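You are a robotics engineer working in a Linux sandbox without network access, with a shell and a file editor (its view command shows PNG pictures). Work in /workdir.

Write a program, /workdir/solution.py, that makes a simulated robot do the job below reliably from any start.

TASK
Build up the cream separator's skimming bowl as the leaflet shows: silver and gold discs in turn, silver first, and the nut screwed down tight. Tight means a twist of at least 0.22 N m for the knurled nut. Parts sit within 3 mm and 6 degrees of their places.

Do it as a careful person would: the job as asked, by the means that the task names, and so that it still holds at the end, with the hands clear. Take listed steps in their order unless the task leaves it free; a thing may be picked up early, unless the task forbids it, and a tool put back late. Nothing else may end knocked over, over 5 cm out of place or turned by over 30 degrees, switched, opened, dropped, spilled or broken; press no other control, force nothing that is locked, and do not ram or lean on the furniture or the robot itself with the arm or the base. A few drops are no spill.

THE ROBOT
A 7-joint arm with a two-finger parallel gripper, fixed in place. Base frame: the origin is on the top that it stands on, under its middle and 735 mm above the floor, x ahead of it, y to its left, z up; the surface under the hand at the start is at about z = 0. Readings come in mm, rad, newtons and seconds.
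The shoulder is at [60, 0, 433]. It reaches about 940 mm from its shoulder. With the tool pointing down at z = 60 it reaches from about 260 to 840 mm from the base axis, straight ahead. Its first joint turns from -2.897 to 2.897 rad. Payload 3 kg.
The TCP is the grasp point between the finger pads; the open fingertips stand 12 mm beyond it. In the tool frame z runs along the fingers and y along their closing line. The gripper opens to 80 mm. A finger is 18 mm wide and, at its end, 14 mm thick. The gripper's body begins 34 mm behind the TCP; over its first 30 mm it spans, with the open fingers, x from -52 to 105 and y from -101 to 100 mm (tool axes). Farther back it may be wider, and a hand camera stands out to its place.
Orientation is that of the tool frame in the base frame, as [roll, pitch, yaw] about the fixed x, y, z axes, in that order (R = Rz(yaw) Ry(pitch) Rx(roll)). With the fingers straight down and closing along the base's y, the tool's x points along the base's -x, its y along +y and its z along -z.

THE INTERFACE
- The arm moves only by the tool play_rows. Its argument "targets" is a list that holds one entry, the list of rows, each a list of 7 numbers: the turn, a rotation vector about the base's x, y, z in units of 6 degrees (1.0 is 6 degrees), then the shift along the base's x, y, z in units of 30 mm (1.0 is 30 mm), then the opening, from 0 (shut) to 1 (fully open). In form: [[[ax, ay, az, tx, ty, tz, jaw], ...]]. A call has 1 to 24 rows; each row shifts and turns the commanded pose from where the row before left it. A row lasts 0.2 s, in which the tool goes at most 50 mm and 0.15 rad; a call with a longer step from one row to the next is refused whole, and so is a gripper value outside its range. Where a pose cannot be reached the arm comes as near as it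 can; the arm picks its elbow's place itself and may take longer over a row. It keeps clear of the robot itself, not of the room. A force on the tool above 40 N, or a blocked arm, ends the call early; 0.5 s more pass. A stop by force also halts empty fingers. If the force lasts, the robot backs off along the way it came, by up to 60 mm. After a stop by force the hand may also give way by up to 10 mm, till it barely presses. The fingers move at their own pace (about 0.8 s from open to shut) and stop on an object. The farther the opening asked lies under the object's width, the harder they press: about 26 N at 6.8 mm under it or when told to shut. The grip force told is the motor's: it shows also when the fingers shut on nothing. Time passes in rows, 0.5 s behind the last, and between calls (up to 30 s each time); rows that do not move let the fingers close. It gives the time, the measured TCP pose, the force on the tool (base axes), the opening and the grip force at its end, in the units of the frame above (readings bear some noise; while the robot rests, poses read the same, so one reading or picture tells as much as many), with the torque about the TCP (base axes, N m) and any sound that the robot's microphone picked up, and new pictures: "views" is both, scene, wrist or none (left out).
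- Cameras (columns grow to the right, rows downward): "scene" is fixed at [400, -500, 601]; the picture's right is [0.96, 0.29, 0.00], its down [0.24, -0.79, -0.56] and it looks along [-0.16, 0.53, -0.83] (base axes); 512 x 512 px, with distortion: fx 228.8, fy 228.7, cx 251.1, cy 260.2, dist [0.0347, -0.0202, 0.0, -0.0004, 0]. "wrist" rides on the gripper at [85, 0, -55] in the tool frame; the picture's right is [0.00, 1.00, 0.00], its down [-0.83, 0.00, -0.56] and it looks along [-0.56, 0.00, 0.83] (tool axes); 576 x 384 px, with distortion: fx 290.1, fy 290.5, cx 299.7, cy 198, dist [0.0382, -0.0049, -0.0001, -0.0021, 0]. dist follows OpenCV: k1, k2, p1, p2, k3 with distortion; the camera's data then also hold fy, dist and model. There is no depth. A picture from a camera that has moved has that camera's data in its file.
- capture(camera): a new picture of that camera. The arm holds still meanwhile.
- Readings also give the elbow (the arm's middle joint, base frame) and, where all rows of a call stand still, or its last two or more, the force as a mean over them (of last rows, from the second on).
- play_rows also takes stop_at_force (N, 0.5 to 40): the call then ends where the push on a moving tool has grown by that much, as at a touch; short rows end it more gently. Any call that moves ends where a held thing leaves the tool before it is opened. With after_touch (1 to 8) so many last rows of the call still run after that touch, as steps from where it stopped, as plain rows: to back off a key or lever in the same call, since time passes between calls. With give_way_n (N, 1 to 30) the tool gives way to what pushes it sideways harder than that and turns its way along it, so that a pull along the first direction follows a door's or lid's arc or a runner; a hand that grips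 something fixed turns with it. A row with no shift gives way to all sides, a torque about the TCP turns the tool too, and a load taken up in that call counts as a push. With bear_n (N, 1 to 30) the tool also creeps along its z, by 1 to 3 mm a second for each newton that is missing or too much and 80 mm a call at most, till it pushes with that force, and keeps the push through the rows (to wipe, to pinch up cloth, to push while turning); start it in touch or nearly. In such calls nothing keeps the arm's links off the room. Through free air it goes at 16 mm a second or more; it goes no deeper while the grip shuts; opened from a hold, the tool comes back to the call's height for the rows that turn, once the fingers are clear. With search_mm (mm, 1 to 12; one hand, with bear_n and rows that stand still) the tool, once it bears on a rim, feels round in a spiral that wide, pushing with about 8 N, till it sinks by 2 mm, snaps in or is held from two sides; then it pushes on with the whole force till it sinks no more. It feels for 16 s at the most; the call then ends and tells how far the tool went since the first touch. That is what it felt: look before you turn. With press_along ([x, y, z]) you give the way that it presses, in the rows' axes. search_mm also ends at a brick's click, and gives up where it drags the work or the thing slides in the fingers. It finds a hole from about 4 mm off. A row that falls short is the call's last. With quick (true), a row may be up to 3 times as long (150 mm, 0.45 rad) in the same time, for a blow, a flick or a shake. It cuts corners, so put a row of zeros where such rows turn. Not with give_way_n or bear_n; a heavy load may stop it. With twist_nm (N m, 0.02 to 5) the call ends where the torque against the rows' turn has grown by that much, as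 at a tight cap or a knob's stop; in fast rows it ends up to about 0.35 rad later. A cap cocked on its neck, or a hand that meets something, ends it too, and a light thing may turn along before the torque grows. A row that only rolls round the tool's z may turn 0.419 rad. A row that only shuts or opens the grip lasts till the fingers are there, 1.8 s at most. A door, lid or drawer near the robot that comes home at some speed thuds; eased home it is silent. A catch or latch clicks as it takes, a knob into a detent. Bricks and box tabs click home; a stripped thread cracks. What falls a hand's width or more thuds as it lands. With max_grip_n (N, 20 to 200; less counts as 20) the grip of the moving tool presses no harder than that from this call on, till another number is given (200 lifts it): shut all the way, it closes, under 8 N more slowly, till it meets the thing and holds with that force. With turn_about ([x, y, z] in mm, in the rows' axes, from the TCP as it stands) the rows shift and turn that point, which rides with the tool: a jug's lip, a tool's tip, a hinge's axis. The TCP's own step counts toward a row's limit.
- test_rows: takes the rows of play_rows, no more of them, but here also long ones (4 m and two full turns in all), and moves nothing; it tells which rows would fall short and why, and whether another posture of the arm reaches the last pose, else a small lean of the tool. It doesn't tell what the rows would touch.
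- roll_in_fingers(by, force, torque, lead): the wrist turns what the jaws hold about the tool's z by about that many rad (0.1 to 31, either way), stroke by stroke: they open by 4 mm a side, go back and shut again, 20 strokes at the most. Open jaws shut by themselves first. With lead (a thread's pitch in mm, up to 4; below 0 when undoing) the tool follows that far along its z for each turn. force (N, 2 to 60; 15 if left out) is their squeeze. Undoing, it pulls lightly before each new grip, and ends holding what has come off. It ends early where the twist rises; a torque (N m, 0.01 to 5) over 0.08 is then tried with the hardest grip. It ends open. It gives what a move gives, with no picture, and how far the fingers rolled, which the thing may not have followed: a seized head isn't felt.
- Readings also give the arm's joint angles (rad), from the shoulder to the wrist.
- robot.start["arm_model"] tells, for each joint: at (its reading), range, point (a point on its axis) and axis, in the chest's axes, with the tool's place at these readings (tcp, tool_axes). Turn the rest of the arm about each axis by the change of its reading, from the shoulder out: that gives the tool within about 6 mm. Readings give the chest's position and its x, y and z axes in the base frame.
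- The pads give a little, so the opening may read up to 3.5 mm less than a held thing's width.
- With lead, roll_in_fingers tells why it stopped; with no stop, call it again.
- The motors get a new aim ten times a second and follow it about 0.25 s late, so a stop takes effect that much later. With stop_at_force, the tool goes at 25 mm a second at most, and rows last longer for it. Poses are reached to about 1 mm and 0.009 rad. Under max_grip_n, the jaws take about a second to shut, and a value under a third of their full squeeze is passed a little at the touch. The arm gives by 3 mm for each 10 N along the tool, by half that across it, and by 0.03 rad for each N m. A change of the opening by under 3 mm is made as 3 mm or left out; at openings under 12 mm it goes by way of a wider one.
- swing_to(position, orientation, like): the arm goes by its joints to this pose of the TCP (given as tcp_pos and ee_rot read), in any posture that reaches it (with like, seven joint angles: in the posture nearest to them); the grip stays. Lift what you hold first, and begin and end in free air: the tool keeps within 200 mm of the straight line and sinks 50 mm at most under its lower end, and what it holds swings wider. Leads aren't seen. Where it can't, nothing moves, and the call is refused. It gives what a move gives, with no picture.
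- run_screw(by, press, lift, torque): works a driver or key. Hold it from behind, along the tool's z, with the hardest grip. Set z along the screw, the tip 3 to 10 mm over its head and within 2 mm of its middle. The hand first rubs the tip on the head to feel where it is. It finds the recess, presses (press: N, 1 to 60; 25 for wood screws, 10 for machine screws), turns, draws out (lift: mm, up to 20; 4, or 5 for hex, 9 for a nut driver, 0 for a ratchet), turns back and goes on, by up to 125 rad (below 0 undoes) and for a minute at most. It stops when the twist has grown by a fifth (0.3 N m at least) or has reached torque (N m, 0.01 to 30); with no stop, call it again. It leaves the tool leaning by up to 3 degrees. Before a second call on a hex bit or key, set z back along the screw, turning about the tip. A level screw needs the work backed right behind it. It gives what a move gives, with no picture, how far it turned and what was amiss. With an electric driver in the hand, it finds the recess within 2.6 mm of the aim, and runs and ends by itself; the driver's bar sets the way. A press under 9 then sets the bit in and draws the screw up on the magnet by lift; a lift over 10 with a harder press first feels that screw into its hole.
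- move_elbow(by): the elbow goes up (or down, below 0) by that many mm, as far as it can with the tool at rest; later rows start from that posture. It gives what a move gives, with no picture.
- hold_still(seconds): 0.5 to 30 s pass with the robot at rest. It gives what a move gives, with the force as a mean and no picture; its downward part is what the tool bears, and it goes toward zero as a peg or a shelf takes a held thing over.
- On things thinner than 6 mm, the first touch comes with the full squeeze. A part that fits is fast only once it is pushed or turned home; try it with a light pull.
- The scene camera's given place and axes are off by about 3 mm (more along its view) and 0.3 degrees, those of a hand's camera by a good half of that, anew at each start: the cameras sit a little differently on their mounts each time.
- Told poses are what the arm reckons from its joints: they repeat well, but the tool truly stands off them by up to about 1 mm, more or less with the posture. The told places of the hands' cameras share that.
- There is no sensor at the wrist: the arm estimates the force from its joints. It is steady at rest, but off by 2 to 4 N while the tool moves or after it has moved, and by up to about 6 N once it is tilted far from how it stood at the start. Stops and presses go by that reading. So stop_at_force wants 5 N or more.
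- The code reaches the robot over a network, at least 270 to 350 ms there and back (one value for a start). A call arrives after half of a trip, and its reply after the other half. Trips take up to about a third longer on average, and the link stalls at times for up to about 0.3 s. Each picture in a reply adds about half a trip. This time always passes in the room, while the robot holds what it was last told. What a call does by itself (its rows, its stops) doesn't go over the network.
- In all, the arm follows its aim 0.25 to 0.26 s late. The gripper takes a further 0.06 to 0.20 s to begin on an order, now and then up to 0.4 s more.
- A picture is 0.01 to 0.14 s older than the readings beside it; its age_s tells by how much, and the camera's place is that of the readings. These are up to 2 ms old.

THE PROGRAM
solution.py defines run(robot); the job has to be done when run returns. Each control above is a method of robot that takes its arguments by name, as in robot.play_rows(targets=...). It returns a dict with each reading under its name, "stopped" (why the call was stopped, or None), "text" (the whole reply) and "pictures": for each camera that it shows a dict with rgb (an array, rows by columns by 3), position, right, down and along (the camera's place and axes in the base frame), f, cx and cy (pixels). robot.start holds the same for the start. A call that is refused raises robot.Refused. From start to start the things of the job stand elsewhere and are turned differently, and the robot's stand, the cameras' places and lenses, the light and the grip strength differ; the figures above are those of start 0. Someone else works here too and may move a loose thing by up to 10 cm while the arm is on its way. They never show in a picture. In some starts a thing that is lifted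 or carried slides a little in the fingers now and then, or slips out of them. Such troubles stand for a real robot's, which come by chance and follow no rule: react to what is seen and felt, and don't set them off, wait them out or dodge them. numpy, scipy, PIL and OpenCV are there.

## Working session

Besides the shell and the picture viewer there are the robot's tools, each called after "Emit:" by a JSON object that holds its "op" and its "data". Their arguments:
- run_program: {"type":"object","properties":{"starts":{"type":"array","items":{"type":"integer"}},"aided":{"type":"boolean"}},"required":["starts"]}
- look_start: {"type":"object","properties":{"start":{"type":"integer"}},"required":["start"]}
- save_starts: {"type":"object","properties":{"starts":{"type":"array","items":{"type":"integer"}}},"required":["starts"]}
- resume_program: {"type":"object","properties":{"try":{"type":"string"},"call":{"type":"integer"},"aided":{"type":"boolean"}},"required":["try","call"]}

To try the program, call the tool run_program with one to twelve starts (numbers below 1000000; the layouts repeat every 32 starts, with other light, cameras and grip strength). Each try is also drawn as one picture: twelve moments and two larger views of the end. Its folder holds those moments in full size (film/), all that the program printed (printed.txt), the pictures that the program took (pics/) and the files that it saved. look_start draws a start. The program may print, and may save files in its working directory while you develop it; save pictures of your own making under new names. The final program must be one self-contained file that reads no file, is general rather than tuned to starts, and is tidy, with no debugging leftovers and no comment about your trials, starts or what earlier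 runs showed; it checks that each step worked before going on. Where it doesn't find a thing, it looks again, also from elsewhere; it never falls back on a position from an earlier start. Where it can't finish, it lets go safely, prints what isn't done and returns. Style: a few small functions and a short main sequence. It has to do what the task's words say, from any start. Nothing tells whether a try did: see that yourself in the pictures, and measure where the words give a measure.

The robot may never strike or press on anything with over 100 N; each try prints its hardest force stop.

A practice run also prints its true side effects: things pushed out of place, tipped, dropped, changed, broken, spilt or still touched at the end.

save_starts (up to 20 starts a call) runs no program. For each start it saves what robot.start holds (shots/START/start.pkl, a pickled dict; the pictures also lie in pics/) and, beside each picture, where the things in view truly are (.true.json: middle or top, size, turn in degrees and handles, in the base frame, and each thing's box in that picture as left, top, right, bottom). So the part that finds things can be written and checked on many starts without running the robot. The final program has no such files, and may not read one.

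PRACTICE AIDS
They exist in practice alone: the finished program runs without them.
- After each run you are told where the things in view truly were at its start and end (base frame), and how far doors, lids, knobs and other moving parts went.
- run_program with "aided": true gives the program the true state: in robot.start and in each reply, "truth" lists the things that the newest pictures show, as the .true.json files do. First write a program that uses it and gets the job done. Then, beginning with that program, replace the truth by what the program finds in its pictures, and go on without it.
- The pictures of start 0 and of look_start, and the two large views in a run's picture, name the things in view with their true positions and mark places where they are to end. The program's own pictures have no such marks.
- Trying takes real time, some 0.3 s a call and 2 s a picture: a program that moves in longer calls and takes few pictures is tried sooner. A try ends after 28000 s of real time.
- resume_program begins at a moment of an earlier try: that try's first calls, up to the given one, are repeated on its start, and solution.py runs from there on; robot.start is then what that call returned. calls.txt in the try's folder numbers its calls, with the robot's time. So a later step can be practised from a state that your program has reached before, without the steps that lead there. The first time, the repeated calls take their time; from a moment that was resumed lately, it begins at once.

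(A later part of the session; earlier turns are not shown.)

```bash
cd /workdir && ls && cat build.sh && wc -l src/* && cat src/a_head.py src/b_vision.py
```

```text
__pycache__
bak
build.sh
dev
keep
pics
runs
shots
solution.py
src
start0
tmp
#!/bin/bash
# usage: build.sh [final]
cd /workdir
if [ "$1" = final ]; then cat src/[a-e]_*.py | grep -v '# dev$' > solution.py; else cat src/[a-e]_*.py src/z_dev.py $2 > solution.py; fi
python -m py_compile solution.py && wc -l solution.py
   70 src/a_head.py
  207 src/b_vision.py
  147 src/c_arm.py
  178 src/d_bench.py
  402 src/e_task.py
   33 src/z_dev.py
 1037 total
"""Builds up the cream separator's skimming bowl and screws its nut down tight.

Lengths are in mm and places in the base frame. Every part is round and shows the
cameras a flat ring on its top, by which it is found, told apart and measured.
"""
from collections import Counter
from contextlib import suppress
from dataclasses import dataclass, replace

import cv2
import numpy as np
from scipy.ndimage import gaussian_filter1d, maximum_filter
from scipy.spatial.transform import Rotation as Rot


@dataclass(frozen=True)
class Kind:
    name: str
    colour: str
    ring: tuple         # inner and outer radius of the ring on top
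    profile: tuple      # (radius, height) from the foot up
    width: float = 0    # where the fingers hold it
    grips: tuple = ()   # (tilt of the hand, axis ahead of the TCP, TCP above the foot)
    handle: tuple = ()  # width and height of the place to take it by when it has fallen over
    falls: tuple = ()   # leans at which it stays lying
    rights: tuple = ()  # leans from which it rocks back onto its foot
    rests_at: float = 0  # height of its foot where it waits

    @property
    def height(self):
        return self.profile[-1][1]

    @property
    def opening(self):
        return self.width + 15


def neck_grips(height):
    return ((0, 0, height),) + tuple((tilt, 0, height + 2.5) for tilt in (15, -15, 30, 45, 52.5))


DISTRIBUTOR = Kind("distributor", "white", (8.1, 10.1), ((27, 0), (15, 20), (10.8, 20), (10.8, 64)),
                   21.6, neck_grips(60), (21.6, 40), (105,), (15, 35))
SILVER = Kind("silver disc", "white", (11.3, 15.5), ((29.3, 0), (23, 9), (15.5, 20)),
              57.3, ((45, 5, 5), (37.5, 8, 4), (37.5, 9, 7), (30, 14, 5), (45, 4, 16.5)), (57.3, 0), (180,), (55, 62), 26)
GOLD = replace(SILVER, name="gold disc", colour="yellow")
TOP_DISC = Kind("top disc", "red", (11.3, 15.5), ((29.3, 0), (15.5, 20), (15.5, 32.5)),
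                29.1, neck_grips(34.5), (57.3, 0), (115, 180), (30, 42))
HOOD = Kind("hood", "white", (8.3, 20.2), ((35.5, 0), (35.5, 33), (24, 60), (20.2, 62), (20.2, 76)),
            40.5, neck_grips(74), (71, 18), (114, 180), (15, 27))
NUT = Kind("nut", "yellow", (6.0, 16.5), ((11, 0), (11, 5.5), (16.7, 5.5), (16.7, 17)),
           32.7, neck_grips(15), (32.7, 7), (90, 180), (10, 25))
GASKET = Kind("gasket", "rubber", (30.9, 35.7), ((35.7, 32),))

# The leaflet's order, with the height at which each part's foot comes to rest.
STACK = [(DISTRIBUTOR, 32), *(((SILVER, GOLD)[i % 2], 35 + 3.85 * i) for i in range(8)),
         (TOP_DISC, 66), (HOOD, 32), (NUT, 119)]
DISCS = SILVER, GOLD
SPINDLE_TOP, BOWL_RIM, NUT_SEAT = 124, 36, 108
PITCH, TWIST = 1.75, 0.3    # of the nut; 0.22 N m counts as tight
BOARD_DISTANCE = 250
UP = np.array([0.0, 0.0, 1.0])


class Trouble(Exception):
    """A step could not be done."""


class Slipped(Exception):
    """The part has left the fingers."""


# ---------------------------------------------------------------- seeing

TABLE, BLUE, WOOD, PAPER, OTHER = 1, 2, 3, 4, 5


def direction(degrees):
    angle = np.radians(degrees)
    return np.stack([np.cos(angle), np.sin(angle), np.zeros_like(angle)], -1)


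def plane_grid(centre, half, step):
    """Points of a level square round `centre`."""
    offsets = np.arange(-half, half + step / 2, step)
    x, y = np.meshgrid(offsets, offsets)
    return np.stack([x, y, 0 * x], -1) + centre


def balanced(rgb):
    """The picture with its exposure and colour cast evened out on the green table."""
    r, g, b = np.moveaxis(rgb, -1, 0)
    green = rgb[(g > 1.22 * r) & (b > 0.95 * r) & (b < 1.15 * g) & (g > 25)]
    return rgb * np.float32([68, 102, 88] / np.median(green, 0)) if len(green) > 2000 else rgb


class View:
    """A picture that tells what it shows at points of the room."""

    def __init__(self, picture, mount_error=np.zeros(6)):
        self.picture, self.rgb = picture, balanced(picture["rgb"].astype(np.float32))
        told = np.array([picture[key] for key in ("right", "down", "along")], float)
        self.position = picture["position"] + mount_error[:3] @ told
        self.axes = Rot.from_rotvec(mount_error[3:] @ told).apply(told)
        r, g, b = np.moveaxis(cv2.blur(self.rgb, (2, 2), anchor=(0, 0)) + 3, -1, 0)
        self.labels = np.select(
            [(b > 1.3 * g) & (b > 1.6 * r), (g > 1.25 * r) & (g > b), (r > 1.08 * g) & (g > 1.17 * b),
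             (r > 95) & (np.abs(r - b) < 0.25 * r)], [BLUE, TABLE, WOOD, PAPER], OTHER).astype(np.uint8)

    def to_camera(self, points):
        return (points - self.position) @ self.axes.T

    def to_room(self, points):
        return points @ self.axes + self.position

    def pixels(self, points):
        camera = self.picture
        x, y, depth = np.moveaxis(self.to_camera(points), -1, 0)
        x, y = x / np.maximum(depth, 1), y / np.maximum(depth, 1)
        k1, k2, p1, p2, k3 = camera["dist"]
        r2 = x * x + y * y
        gain = 1 + r2 * (k1 + r2 * (k2 + r2 * k3))
        u = camera["f"] * (x * gain + 2 * p1 * x * y + p2 * (r2 + 2 * x * x)) + camera["cx"]
        v = camera["fy"] * (y * gain + 2 * p2 * x * y + p1 * (r2 + 2 * y * y)) + camera["cy"]
        return np.float32(np.where((depth < 10) | (r2 > 3), -9, [u, v]))

    def colours(self, points):
        """Colours at a table of points, NaN outside the picture."""
        return cv2.remap(self.rgb, *self.pixels(points), cv2.INTER_LINEAR, borderValue=(np.nan,) * 3)

    def surfaces(self, points):
        """Surface labels at a table of points, 0 outside the picture."""
        return cv2.remap(self.labels, *self.pixels(points), cv2.INTER_NEAREST)


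def shade(rgb, colour):
    """How strongly a colour shows, as one value."""
    r, g, b = np.moveaxis(rgb, -1, 0)
    if colour == "white":
        return np.minimum(r, b)
    return rgb @ np.float32({"yellow": (0.5, 0.5, -0.6), "red": (1, 0, 0), "rubber": (2, -2, 0)}[colour])


def has_colour(rgb, colour):
    r, g, b = np.moveaxis(rgb + 5, -1, 0)
    red = (g < 0.88 * r) & (b > 0.75 * g)
    return red if colour in ("red", "rubber") else ~red & (r > 0.75 * g) & ((b < 0.75 * g) == (colour == "yellow"))


@dataclass
class Ring:
    centre: np.ndarray  # at the height that was assumed
    seen: float         # share of its two edges that was found
    swell: float        # how much larger than expected it looks
    alike: bool         # right in colour and size

    def is_whole(self):
        return self.alike and self.seen > 0.7

    def misfit(self, swell=0.15):
        return ((self.swell - swell) / 0.25) ** 2 - 8 * self.seen


def fit_ring(view, kind, guess):
    """Fits the two edges of a level ring that lies within a few mm of the guess."""
    centre, spokes, slide = np.array(guess, float), direction(np.arange(0, 360, 7.5)), np.arange(-3.5, 3.51, 0.1)
    pixel = np.linalg.norm(centre - view.position) / view.picture["f"]
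    design = np.c_[np.tile(spokes[:, :2], (2, 1)), np.repeat(np.eye(2), len(spokes), 0)]
    play = 0.15 + 0.3 * pixel + np.repeat([0, 0.5 if kind in (HOOD, NUT) else 0], len(spokes))
    for reach in (3, 2, 1.5):
        points = centre + spokes[:, None] * np.add.outer(kind.ring, slide)[:, None, :, None]
        values = shade(view.colours(points.reshape(-1, len(slide), 3)), kind.colour)
        slope = np.nan_to_num(gaussian_filter1d(values, 5 * pixel, axis=1, order=1, mode="nearest")) * 10 * pixel
        slope[len(spokes):] *= -1
        slope[:, np.abs(slide) > reach] = -99
        edge = slide[slope.argmax(1)]
        sharp = (slope.max(1) > 3) & (np.abs(edge) < reach - 0.15)
        miss = np.zeros(len(edge))
        for _ in range(8):
            weighted = design.T * sharp / (play * (1 + miss ** 2)) ** 2
            fit = np.linalg.solve(weighted @ design + np.eye(4), weighted @ edge)
            miss = (edge - design @ fit) / play
        centre[:2] += fit[:2]
    coloured = has_colour(view.colours(centre + spokes[None] * np.mean(kind.ring)), kind.colour).mean() > 0.5
    sized = abs(fit[2:].mean()) < 0.4 + 0.03 * kind.ring[1] and np.abs(fit[2:]).max() < 1.35
    seen = (sharp & (np.abs(miss) < 1)).reshape(2, -1).mean(1)
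    return Ring(centre, seen.mean(), np.average(fit[2:], weights=seen ** 2 + 1e-6), coloured and sized)


def follow_ring(view, kind, guess, rises, swell=0.15):
    """The ring, though partly hidden, that lies at the guess or has moved from there by one of the rises."""
    def misfit(ring):
        return ring.misfit(swell) + np.sum(((ring.centre - guess) / [1.2, 1.2, 10]) ** 2)

    rings = [fit_ring(view, kind, guess + rise * UP) for rise in rises]
    return min((ring for ring in rings if ring.alike and ring.seen > 0.2), key=misfit, default=None)


def find_rings(view, kind, middle, half, step=1.25):
    """The whole rings of that kind in a level square, the best first."""
    grid = plane_grid(middle, half, step)
    values = np.nan_to_num(shade(view.colours(grid), kind.colour))
    radius = np.linalg.norm(plane_grid(0, step * int((kind.ring[1] + 4) / step), step), axis=-1)
    ring = np.clip(np.minimum(radius - kind.ring[0], kind.ring[1] - radius) / step + 0.5, 0, 1)
    inside, outside = np.abs(radius - kind.ring[0] + 2) < 1.5, np.abs(radius - kind.ring[1] - 2) < 1.5
    score = np.minimum(*(cv2.filter2D(values, -1, ring / ring.sum() - band / band.sum()) for band in (inside, outside)))
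    peaks = (score == maximum_filter(score, 9)) & (score > 5)
    rings = [fit_ring(view, kind, guess) for guess in grid[peaks][np.argsort(-score[peaks])[:25]]]
    return sorted((ring for ring in rings if ring.is_whole()), key=Ring.misfit)


def fit_mount(views, centres):
    """The bowl's place and the hand camera's error (shift, turn) that explain where the gasket was seen."""
    rows, values = [np.c_[np.zeros((7, 2)), np.diag(1 / np.array([1.7, 1.7, 2.5, 0.003, 0.003, 0.003, 0.7]))]], [np.zeros(7)]
    for view, centre in zip(views, centres):
        ray = centre - view.position
        effects = np.vstack([view.axes, np.cross(view.axes, ray), UP])
        noise = 0.1 + np.linalg.norm(ray) / 1500
        rows.append(np.c_[np.eye(2), -np.c_[np.eye(2), -ray[:2] / ray[2]] @ effects.T] / noise)
        values.append(centre[:2] / noise)
    fit = np.linalg.lstsq(np.vstack(rows), np.concatenate(values), rcond=None)[0]
    log('calibrated', len(views), fit[:5], np.degrees(fit[5:8]), fit[8], 'rms', (np.vstack(rows) @ fit - np.concatenate(values))[7:].std())  # dev
    return fit[:2], fit[2:8]


def match(views, pattern, poses):
    """The pose (x, y, degrees) at which the views agree best with rows of (along, across, z, surface)."""
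    along, across, z, surface = np.array(pattern, float).T[..., None]
    for spread in (8, 3, 0):
        x, y, turn = np.array(poses).T[..., None, None]
        points = np.concatenate([x, y, 0 * x], -1) + along * direction(turn[..., 0]) + across * direction(turn[..., 0] - 90) + z * UP
        labels = np.array([view.surfaces(points) for view in views])
        score = (2.0 * (labels == surface.T) - (labels > 0)).mean(2).sum(0)
        best = poses[score.argmax()]
        poses = best + np.random.default_rng(0).normal(size=(1000, 3)) * [spread, spread, spread / 4]
    return best, score.max()


def find_row(views):
    """The bowl's blue holder and the way in which a wooden board lies on either side of it."""
    grid = plane_grid([200, 0, 15], 800, 12)
    blue = cv2.blur(np.float32(np.any([view.surfaces(grid) == BLUE for view in views], 0)), (9, 9))
    middles = grid[blue > 0.15][:, :2]
    pattern = [(a, c, 15, BLUE) for a in (-50, -42, 42, 50) for c in (-36, -24, 24, 36)]
    pattern += [(s * BOARD_DISTANCE + a, c, 12, WOOD) for s in (-1, 1) for d in (-62, -30, 30, 62) for a, c in ((d, 0), (0, d))]
    pattern += [(s * a, c, 0, TABLE) for s in (-1, 1) for a, c in ((85, 0), (0, 65), (250, 90), (250, -90))]
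    fits = [match(views, pattern, [(x, y, turn) for x, y in middles[i:i + 500] for turn in range(0, 180, 4)])
            for i in range(0, len(middles), 500)]
    return max(fits, key=lambda fit: fit[1], default=(None, 0))


def find_leaflet(views, bowl, row_turn):
    """The middle of the leaflet's lower edge, and its turn; it faces the row."""
    pattern = [(a, s * d, max(s * d, 0) * 2, PAPER if s > 0 else TABLE) for a in range(-200, 201, 40) for s in (-1, 1) for d in (3, 12)]
    pattern += [(e * (210 - s * d), z / 2, z, PAPER if s > 0 else TABLE)
                for e in (-1, 1) for z in (15, 60, 105, 150) for s in (-1, 1) for d in (4, 18)]
    poses = [(*(bowl + a * direction(turn) + c * direction(turn - 90))[:2], turn + skew)
             for turn in (row_turn, row_turn + 180) for a in range(-200, 201, 16)
             for c in range(90, 271, 9) for skew in range(-16, 17, 4)]
    return match(views, pattern, poses)


def find_wall(views, bowl, outward):
    """How far from the bowl the table is seen to reach on the leaflet's side."""
    reach, along = np.meshgrid(np.arange(250, 700, 5), np.arange(-650, 651, 10))
    points = bowl + reach[..., None] * outward + along[..., None] * np.cross(UP, outward)
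    table = np.max([(view.surfaces(points) == TABLE).mean(0) for view in views], 0)
    return reach[0, np.argmax(np.r_[table[1:], 0] < 0.04)]


def find_tin(views, bowl):
    """The middle of the blue tin that stands apart from the work, if it is seen."""
    grid = plane_grid(bowl + 50 * UP, 800, 10)
    labels = np.array([view.surfaces(grid) for view in views])
    blue = (labels == BLUE).any(0) & ~(labels == TABLE).any(0) & (np.linalg.norm(grid - bowl, axis=-1) > 450)
    density = cv2.blur(np.float32(blue), (9, 9))
    return grid.reshape(-1, 3)[density.argmax()] if density.max() > 0.3 else None
```

```bash
cd /workdir && cat src/c_arm.py src/d_bench.py
```

```text
# ---------------------------------------------------------------- the arm

def orientation(heading, tilt):
    """Tool axes with the hand camera on the side `heading`, raised by `tilt` (degrees)."""
    angles = np.stack(np.broadcast_arrays(heading, -np.asarray(tilt), 180.0), -1)
    return Rot.from_euler("ZYX", angles, degrees=True).as_matrix()


class Kinematics:
    """The arm's geometry; every method takes a whole batch of postures or poses."""

    # Balls that cover the forearm: from the wrist along the 5th and the 6th joint's axis, and radius.
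    FOREARM = np.array([(0, 0, 66), (0, 40, 62), (0, 80, 60), (-60, 85, 45), (-120, 70, 45), (-180, 40, 55),
                        (-240, 0, 68), (-320, 0, 75), (-385, 0, 75)], float)

    def __init__(self, start):
        model, chest = start["arm_model"], np.array(start["chest position"])
        self.home, self.limits = np.array(model["at"]), np.array(model["range"])
        self.points, self.tcp = np.array(model["point"]) + chest, np.array(model["tcp"]) + chest
        self.axes = np.array(model["axis"]) / np.linalg.norm(model["axis"], axis=1, keepdims=True)
        self.tool = Rot.from_matrix(np.array(model["tool_axes"]).T).as_matrix()
        self.base = self.points[0] * [1, 1, 0]

    def forward(self, joints):
        """TCP, tool axes, and the point and axis of every joint."""
        turn, shift, points, axes = np.tile(np.eye(3), (len(joints), 1, 1)), np.zeros((len(joints), 3)), [], []
        for point, axis, angle in zip(self.points, self.axes, (joints - self.home).T):
            points.append(turn @ point + shift)
            axes.append(turn @ axis)
            turn = turn @ Rot.from_rotvec(angle[:, None] * axis).as_matrix()
            shift = points[-1] - turn @ point
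        return turn @ self.tcp + shift, turn @ self.tool, np.stack(points, 1), np.stack(axes, 1)

    def balls(self, joints, outline):
        """Centres and radii of the balls that cover the hand and the forearm."""
        tcp, tool, points, axes = self.forward(joints)
        hand = tcp[:, None] + outline[:, :3] @ tool.transpose(0, 2, 1)
        forearm = points[:, 5:6] + self.FOREARM[:, :2] @ axes[:, 4:6]
        return np.concatenate([hand, forearm], 1), np.r_[outline[:, 3], self.FOREARM[:, 2]]

    def inverse(self, tcp, tool, joints=None):
        """Elbow-up postures, and how far each is from the joints' limits (-1: out of reach)."""
        if joints is None:
            wrist = tcp - 200 * tool[:, :, 2] - self.base
            joints = np.tile([0, 0.4, 0, 1.9, 0, 0.8, 0], (len(tcp), 1))
            joints[:, 0] = np.arctan2(wrist[:, 1], wrist[:, 0])
            roll, middle = joints[:, 0] - np.arctan2(-tool[:, 0, 1], tool[:, 1, 1]), self.limits[6].mean()
            joints[:, 6] = (roll - middle + np.pi) % (2 * np.pi) + middle - np.pi
        for _ in range(30):
            at, tool_at, points, axes = self.forward(joints)
            error = np.hstack([(tcp - at) / 300, Rot.from_matrix(tool @ tool_at.transpose(0, 2, 1)).as_rotvec()])
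            jacobian = np.concatenate([np.cross(axes, at[:, None] - points) / 300, axes], 2)
            jacobian[:, 2] = 0
            step = np.linalg.solve(jacobian @ jacobian.transpose(0, 2, 1) + 1e-4 * np.eye(7), jacobian @ error[..., None])[..., 0]
            step *= np.minimum(1, 0.35 / (np.abs(step).max(1, keepdims=True) + 1e-9))
            joints = np.clip(joints + step, *self.limits.T)
            joints[:, 3] = np.maximum(joints[:, 3], 0.5)
        spare = np.minimum(joints - self.limits[:, 0], self.limits[:, 1] - joints).min(1)
        return joints, np.where(np.linalg.norm(error, axis=1) < 1e-3, spare, -1.0)


class Arm:
    """Sends orders to the robot, and keeps its latest readings and the pose that it aims at."""

    def __init__(self, robot):
        self.robot, self.model = robot, Kinematics(robot.start)
        self.opening, self.mount_error, self.held = 80, np.zeros(6), None
        self.note(robot.start)

    def note(self, reply, aim=None):
        """Takes in a reply and tells whether the call ran to its end."""
        self.reply, self.tcp, self.joints = reply, np.array(reply["tcp_pos"]), np.array(reply["joint angles"])
        self.tool, self.width = Rot.from_euler("xyz", reply["ee_rot"]).as_matrix(), reply["grip_width"]
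        reached = aim and not reply["stopped"] and np.linalg.norm(aim[0] - self.tcp) < 4
        self.aim = aim if reached else (self.tcp, self.tool)
        log_reply(self, aim)  # dev
        if self.held and self.width < self.held.kind.width - 8:
            kind, self.held = self.held.kind, None
            log('SLIPPED', kind.name, reply)  # dev
            self.grip(kind.opening)
            raise Slipped
        return not reply["stopped"]

    def move(self, tcp, tool=None, step=30, **options):
        """Goes in a straight line, and tells whether it got there."""
        start, turn = self.aim[0], Rot.from_matrix(np.eye(3) if tool is None else tool @ self.aim[1].T)
        count = int(np.ceil(max(1, np.linalg.norm(tcp - start) / step, turn.magnitude() / 0.12)))
        row = np.r_[turn.as_rotvec(degrees=True) / 6 / count, (tcp - start) / 30 / count, self.opening / 80].tolist()
        for first in range(0, count, 24):
            rows = [row] * min(24, count - first)
            aim = self.aim[0] + (tcp - start) * len(rows) / count, (turn ** (len(rows) / count)).as_matrix() @ self.aim[1]
            if not self.note(self.robot.play_rows(targets=[rows], **options), aim):
                return False
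        return True

    def rise_to(self, z):
        if z > self.tcp[2] + 2:
            self.move(np.r_[self.aim[0][:2], z], step=15)

    def ease_to(self, tcp):
        """Goes down slowly, the last bit very slowly, and stops at a light touch."""
        near = self.aim[0][2] < tcp[2] + 10 or self.move(tcp + 8 * UP, step=5, stop_at_force=8)
        return near and self.move(tcp, step=1.4, stop_at_force=8)

    def feel_in(self):
        """Bears down lightly and circles till the held part finds its way on."""
        rows = [[0] * 6 + [self.opening / 80]] * 3
        self.note(self.robot.play_rows(targets=[rows], bear_n=8, search_mm=4, press_along=[0, 0, -1]))

    def grip(self, opening):
        if opening != self.opening:
            self.opening = opening
            self.move(self.aim[0])

    def screw(self, twist, pitch):
        """Rolls what is between the fingers for a while, and tells whether it has come to resist with that twist."""
        self.note(self.robot.roll_in_fingers(by=31, force=15, torque=twist, lead=pitch))
        self.opening = self.width
        return "rose to the torque" in (self.reply["stopped"] or "")

    def swing(self, joints):
        """Goes to a posture, and tells whether it got there."""
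        tcp, tool = (value[0] for value in self.model.forward(joints[None])[:2])
        angles = Rot.from_matrix(tool).as_euler("xyz")
        try:
            reply = self.robot.swing_to(position=tcp.tolist(), orientation=angles.tolist(), like=joints.tolist())
        except self.robot.Refused:
            log('REFUSED', tcp, joints, 'from', self.joints)  # dev
            return False
        return self.note(reply, (tcp, tool))

    def look(self):
        self.move(self.aim[0], views="wrist")
        return View(self.reply["pictures"]["wrist"], self.mount_error)

    def outline(self, opening=None):
        """Balls (x, y, z, radius) in tool axes that cover the hand, the wrist and what is held."""
        half = (max(self.width, self.opening) if opening is None else opening) / 2
        balls = [(x, s * (half + 7), z, 7) for s in (-1, 1) for x in (-3, 3) for z in (6, -2)]
        balls += [(0, s * (half + y), z, 11) for s in (-1, 1) for y, z in ((12, -14), (17, -28))]
        balls += [(x, y, -44, 10) for x in (-11, 11) for y in range(-91, 92, 14)]
        balls += [(0, y, -72, 26) for y in range(-78, 79, 26)]
        balls += [(-43, y, z, 11) for y in (-7, 7) for z in (-54, -75)] + [(88, 0, -66, 22), (55, 0, -88, 12)]
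        balls += [(0, 0, -115, 45), (0, 0, -160, 52), (0, 0, -205, 58), (0, 0, -245, 52)]
        return np.array(balls + (self.held.outline() if self.held and opening is None else []), float)


# ---------------------------------------------------------------- the bench

HEADINGS = np.arange(0, 360, 7.5)
HOVER, CLEAR = 95, 170
LOOK_CLOSE = (0, 0, CLEAR), (15, -20, CLEAR)
LOOK_DOWN = (25, 54, 300), (10, 50, 310), (40, 50, 290), (55, 110, 270)


def apart(a, b):
    """Level distance between places."""
    return np.linalg.norm(np.asarray(a)[..., :2] - b[:2], axis=-1)


@dataclass(eq=False)
class Part:
    kind: Kind
    top: np.ndarray

    @property
    def foot(self):
        return self.top - self.kind.height * UP

    def cylinders(self):
        """Upright cylinders (x, y, radius, top) that cover it."""
        x, y, foot = self.foot
        return [(x, y, radius, foot + z) for (radius, _), (_, z) in zip(self.kind.profile, self.kind.profile[1:])]


@dataclass
class Held:
    kind: Kind
    grip: tuple
    origin: np.ndarray = None   # where its foot stood
    top: np.ndarray = None      # middle of its ring, in camera axes
    ring: Ring = None           # as the camera saw it in the shut fingers, in camera axes

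    def outline(self):
        tilt, ahead, height = self.grip
        rims = [(radius - 7) * direction(np.arange(0, 360, 36.0)) + [ahead, 0, z - height] for radius, z in self.kind.profile]
        return [(*point, 7) for point in np.vstack(rims) @ orientation(0, tilt)]


@dataclass
class Plan:
    cost: float
    grip: tuple
    tcp: np.ndarray
    tool: np.ndarray
    above: np.ndarray   # posture straight above the pose


def block(middle, turn, half_length, half_width, low, high):
    """An upright block as rows (outward normal, offset)."""
    normals = np.vstack([direction(turn + np.array([0.0, 180, 90, 270])), UP, -UP])
    return np.c_[normals, normals @ [*middle[:2], 0] + [half_length, half_length, half_width, half_width, high, -low]]


def depth_outside(points, planes):
    return (points @ planes[:, :3].T - planes[:, 3]).max(-1)


class Bench:
    """Where everything stands, and how the arm gets about between it."""

    def __init__(self, arm, views, todo):
        self.arm, self.parts, self.todo = arm, [], todo
        self.posts, self.dead_ends = [(*arm.model.base[:2], 80, 520), (-170, 172, 30, 1200)], []
        self.map_fixtures(views)

    def map_fixtures(self, views):
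        (x, y, self.turn), _ = find_row(views)
        self.bowl, row = np.array([x, y, 0]), direction(self.turn)
        (x, y, turn), _ = find_leaflet(views, self.bowl, self.turn)
        face = 0.89 * direction(turn + 90) + 0.45 * UP
        self.leaflet = np.vstack([block([x, y, 0] + 96 * direction(turn - 90), turn, 212, 98, 0, 268), [*face, face @ [x, y, 0]]])
        outward = np.cross(row, UP) * np.sign(np.cross(row, UP) @ ([x, y, 0] - self.bowl))
        wall = np.array([[*-outward, -(outward @ self.bowl + find_wall(views, self.bowl, outward) - 30)]])
        self.boards = [block(self.bowl + side * BOARD_DISTANCE * row, self.turn, 76, 76, -1, 7) for side in (-1, 1)]
        robot_plate, holder = block([-30, 42], 0, 176, 175, 65, 100), block(self.bowl, self.turn, 66, 50, 0, 22)
        self.solids = [self.leaflet, wall, robot_plate, holder, *self.boards]
        tin = find_tin(views, self.bowl)
        if tin is not None:
            self.solids.append(block(tin, self.turn, 80, 80, 0, 140))
        log('fixtures', self.bowl, self.turn, (x, y, turn), wall, tin)  # dev

    def is_on_board(self, point):
        return any(depth_outside(point * [1, 1, 0], board) < 0 for board in self.boards)

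    def is_on_spindle(self, point):
        return apart(point, self.bowl) < 4

    def is_drawing(self, view, point):
        return depth_outside(np.linspace(view.position, point, 100), self.leaflet).min() < 0

    def obstacles(self):
        """Upright cylinders (x, y, radius, top) round the robot, the pegs, the bowl and the parts."""
        posts = self.posts + [(*self.bowl[:2], 41, BOWL_RIM), (*self.bowl[:2], 11, SPINDLE_TOP)]
        return np.array(posts + [cylinder for part in self.parts for cylinder in part.cylinders()])

    def clearance(self, points, posts):
        """How far points are from all that stands on the table."""
        side = np.linalg.norm(points[..., None, :2] - posts[:, :2], axis=-1) - posts[:, 2]
        over = points[..., None, 2] - posts[:, 3]
        gap = np.where((side > 0) & (over > 0), np.hypot(side, over), np.maximum(side, over)).min(-1)
        return np.min([gap] + [depth_outside(points, planes) for planes in self.solids], 0)

    def gaps(self, joints, outline, posts):
        """How near the arm comes to anything, for each posture."""
        centres, radii = self.arm.model.balls(joints, outline)
        return (np.minimum(self.clearance(centres, posts), centres[..., 2] + 6) - radii).min(1)

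    def free_spot(self):
        """A roomy place near the bowl that is in easy reach."""
        spots = np.vstack([self.bowl + radius * direction(np.arange(0, 360, 10.0)) for radius in (140, 170, 200)])
        room = np.min([self.clearance(spots + z * UP, self.obstacles()) for z in (0, 80)], 0)
        return spots[np.argmax(np.minimum(room, 100) - np.abs(apart(spots, self.arm.model.base) - 500) / 10)]

    def plan(self, foot, grips, opening=80, lift=0, wish=None, headings=HEADINGS):
        """The best way to bring the hand down to a part's foot; earlier grips and the wished heading count for more."""
        heading, choice = (a.ravel() for a in np.meshgrid(headings, np.arange(len(grips))))
        tilt, ahead, height = np.array(grips, float)[choice].T
        tcp, tool = foot - ahead[:, None] * direction(heading) + height[:, None] * UP, orientation(heading, tilt)
        low, spare = self.arm.model.inverse(tcp, tool)
        high, spare_above = self.arm.model.inverse(tcp + lift * UP, tool, low)
        spare, outline, posts = np.minimum(spare, spare_above), self.arm.outline(opening), self.obstacles()
        posts = posts[apart(posts, foot) > 15] if lift else posts
        gap = np.min([self.gaps(joints, outline, posts) for joints in (low, (low + high) / 2, high)], 0)
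        cost = (0.4 * choice + (choice > 0) - np.minimum(gap, 16) / 5 - 5 * np.minimum(spare, 0.3)
                - np.minimum(np.minimum(low, high)[:, 5], 0.4) + 0.1 * np.abs(high - self.arm.joints).sum(1))
        if wish is not None:
            cost += np.abs((heading - wish + 180) % 360 - 180) / 20
        for joints in self.dead_ends:
            cost += 3 * (np.abs(high - joints).max(1) < 0.25)
        cost[(spare < 0.02) | (gap < 2.5)] = np.inf
        best = cost.argmin()
        log('plan', foot, grips[choice[best]], 'h', heading[best], 'gap', gap[best], 'spare', spare[best], 'n', np.isfinite(cost).sum())  # dev
        return Plan(cost[best], grips[choice[best]], tcp[best], tool[best], high[best]) if cost[best] < np.inf else None

    def is_free(self, start, goal, outline, posts, margin):
        joints = np.linspace(start, goal, int(np.abs(goal - start).max() / 0.03) + 3)
        z = self.arm.model.forward(joints)[0][:, 2]
        return z.min() > min(z[0], z[-1]) - 40 and self.gaps(joints, outline, posts).min() > margin

    def route(self, goal):
        """Postures that lead to the goal without touching anything, by as small a detour as will do."""
        start, outline, posts, random = self.arm.joints, self.arm.outline(), self.obstacles(), np.random.default_rng(0)
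        margin = min(14, self.gaps(np.array([start, goal]), outline, posts).min() - 3)
        for size in np.linspace(0, 0.8, 600):
            count = random.integers(1, 3) if size else int(abs(goal[0] - start[0]) / 1.1)
            shares = np.sort(random.random(count)) if size else (np.arange(count) + 1) / (count + 1)
            detour = size * random.normal(size=7) * [0.3, 1, 0, 1, 0.3, 0.7, 0]
            stops = [np.clip(start + share * (goal - start) + detour, *(self.arm.model.limits + [0.05, -0.05]).T) for share in shares]
            legs = zip([start] + stops, stops + [goal])
            if all(abs(b[0] - a[0]) < 1.3 and self.is_free(a, b, outline, posts, margin) for a, b in legs):
                log('route', len(stops), 'size', size, 'margin', margin) if size or margin < 8 else 0  # dev
                return stops + [goal]
        log('NO ROUTE', start, goal, margin)  # dev
        return []

    def travel(self, plan):
        """Goes to the pose above a plan's; where that fails, later plans keep away from it."""
        route = self.route(plan.above)
        arrived = bool(route) and all(self.arm.swing(joints) for joints in route)
        if not arrived:
            self.dead_ends.append(plan.above)
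        return arrived

    def reach(self, *where, **how):
        """Plans and travels, by another plan if need be."""
        for _ in range(4):
            plan = self.plan(*where, **how)
            if not plan or self.travel(plan):
                return plan

    def look_at(self, point, grips=LOOK_DOWN, wish=None):
        return self.reach(point * [1, 1, 0], grips, wish=wish) and self.arm.look()
```

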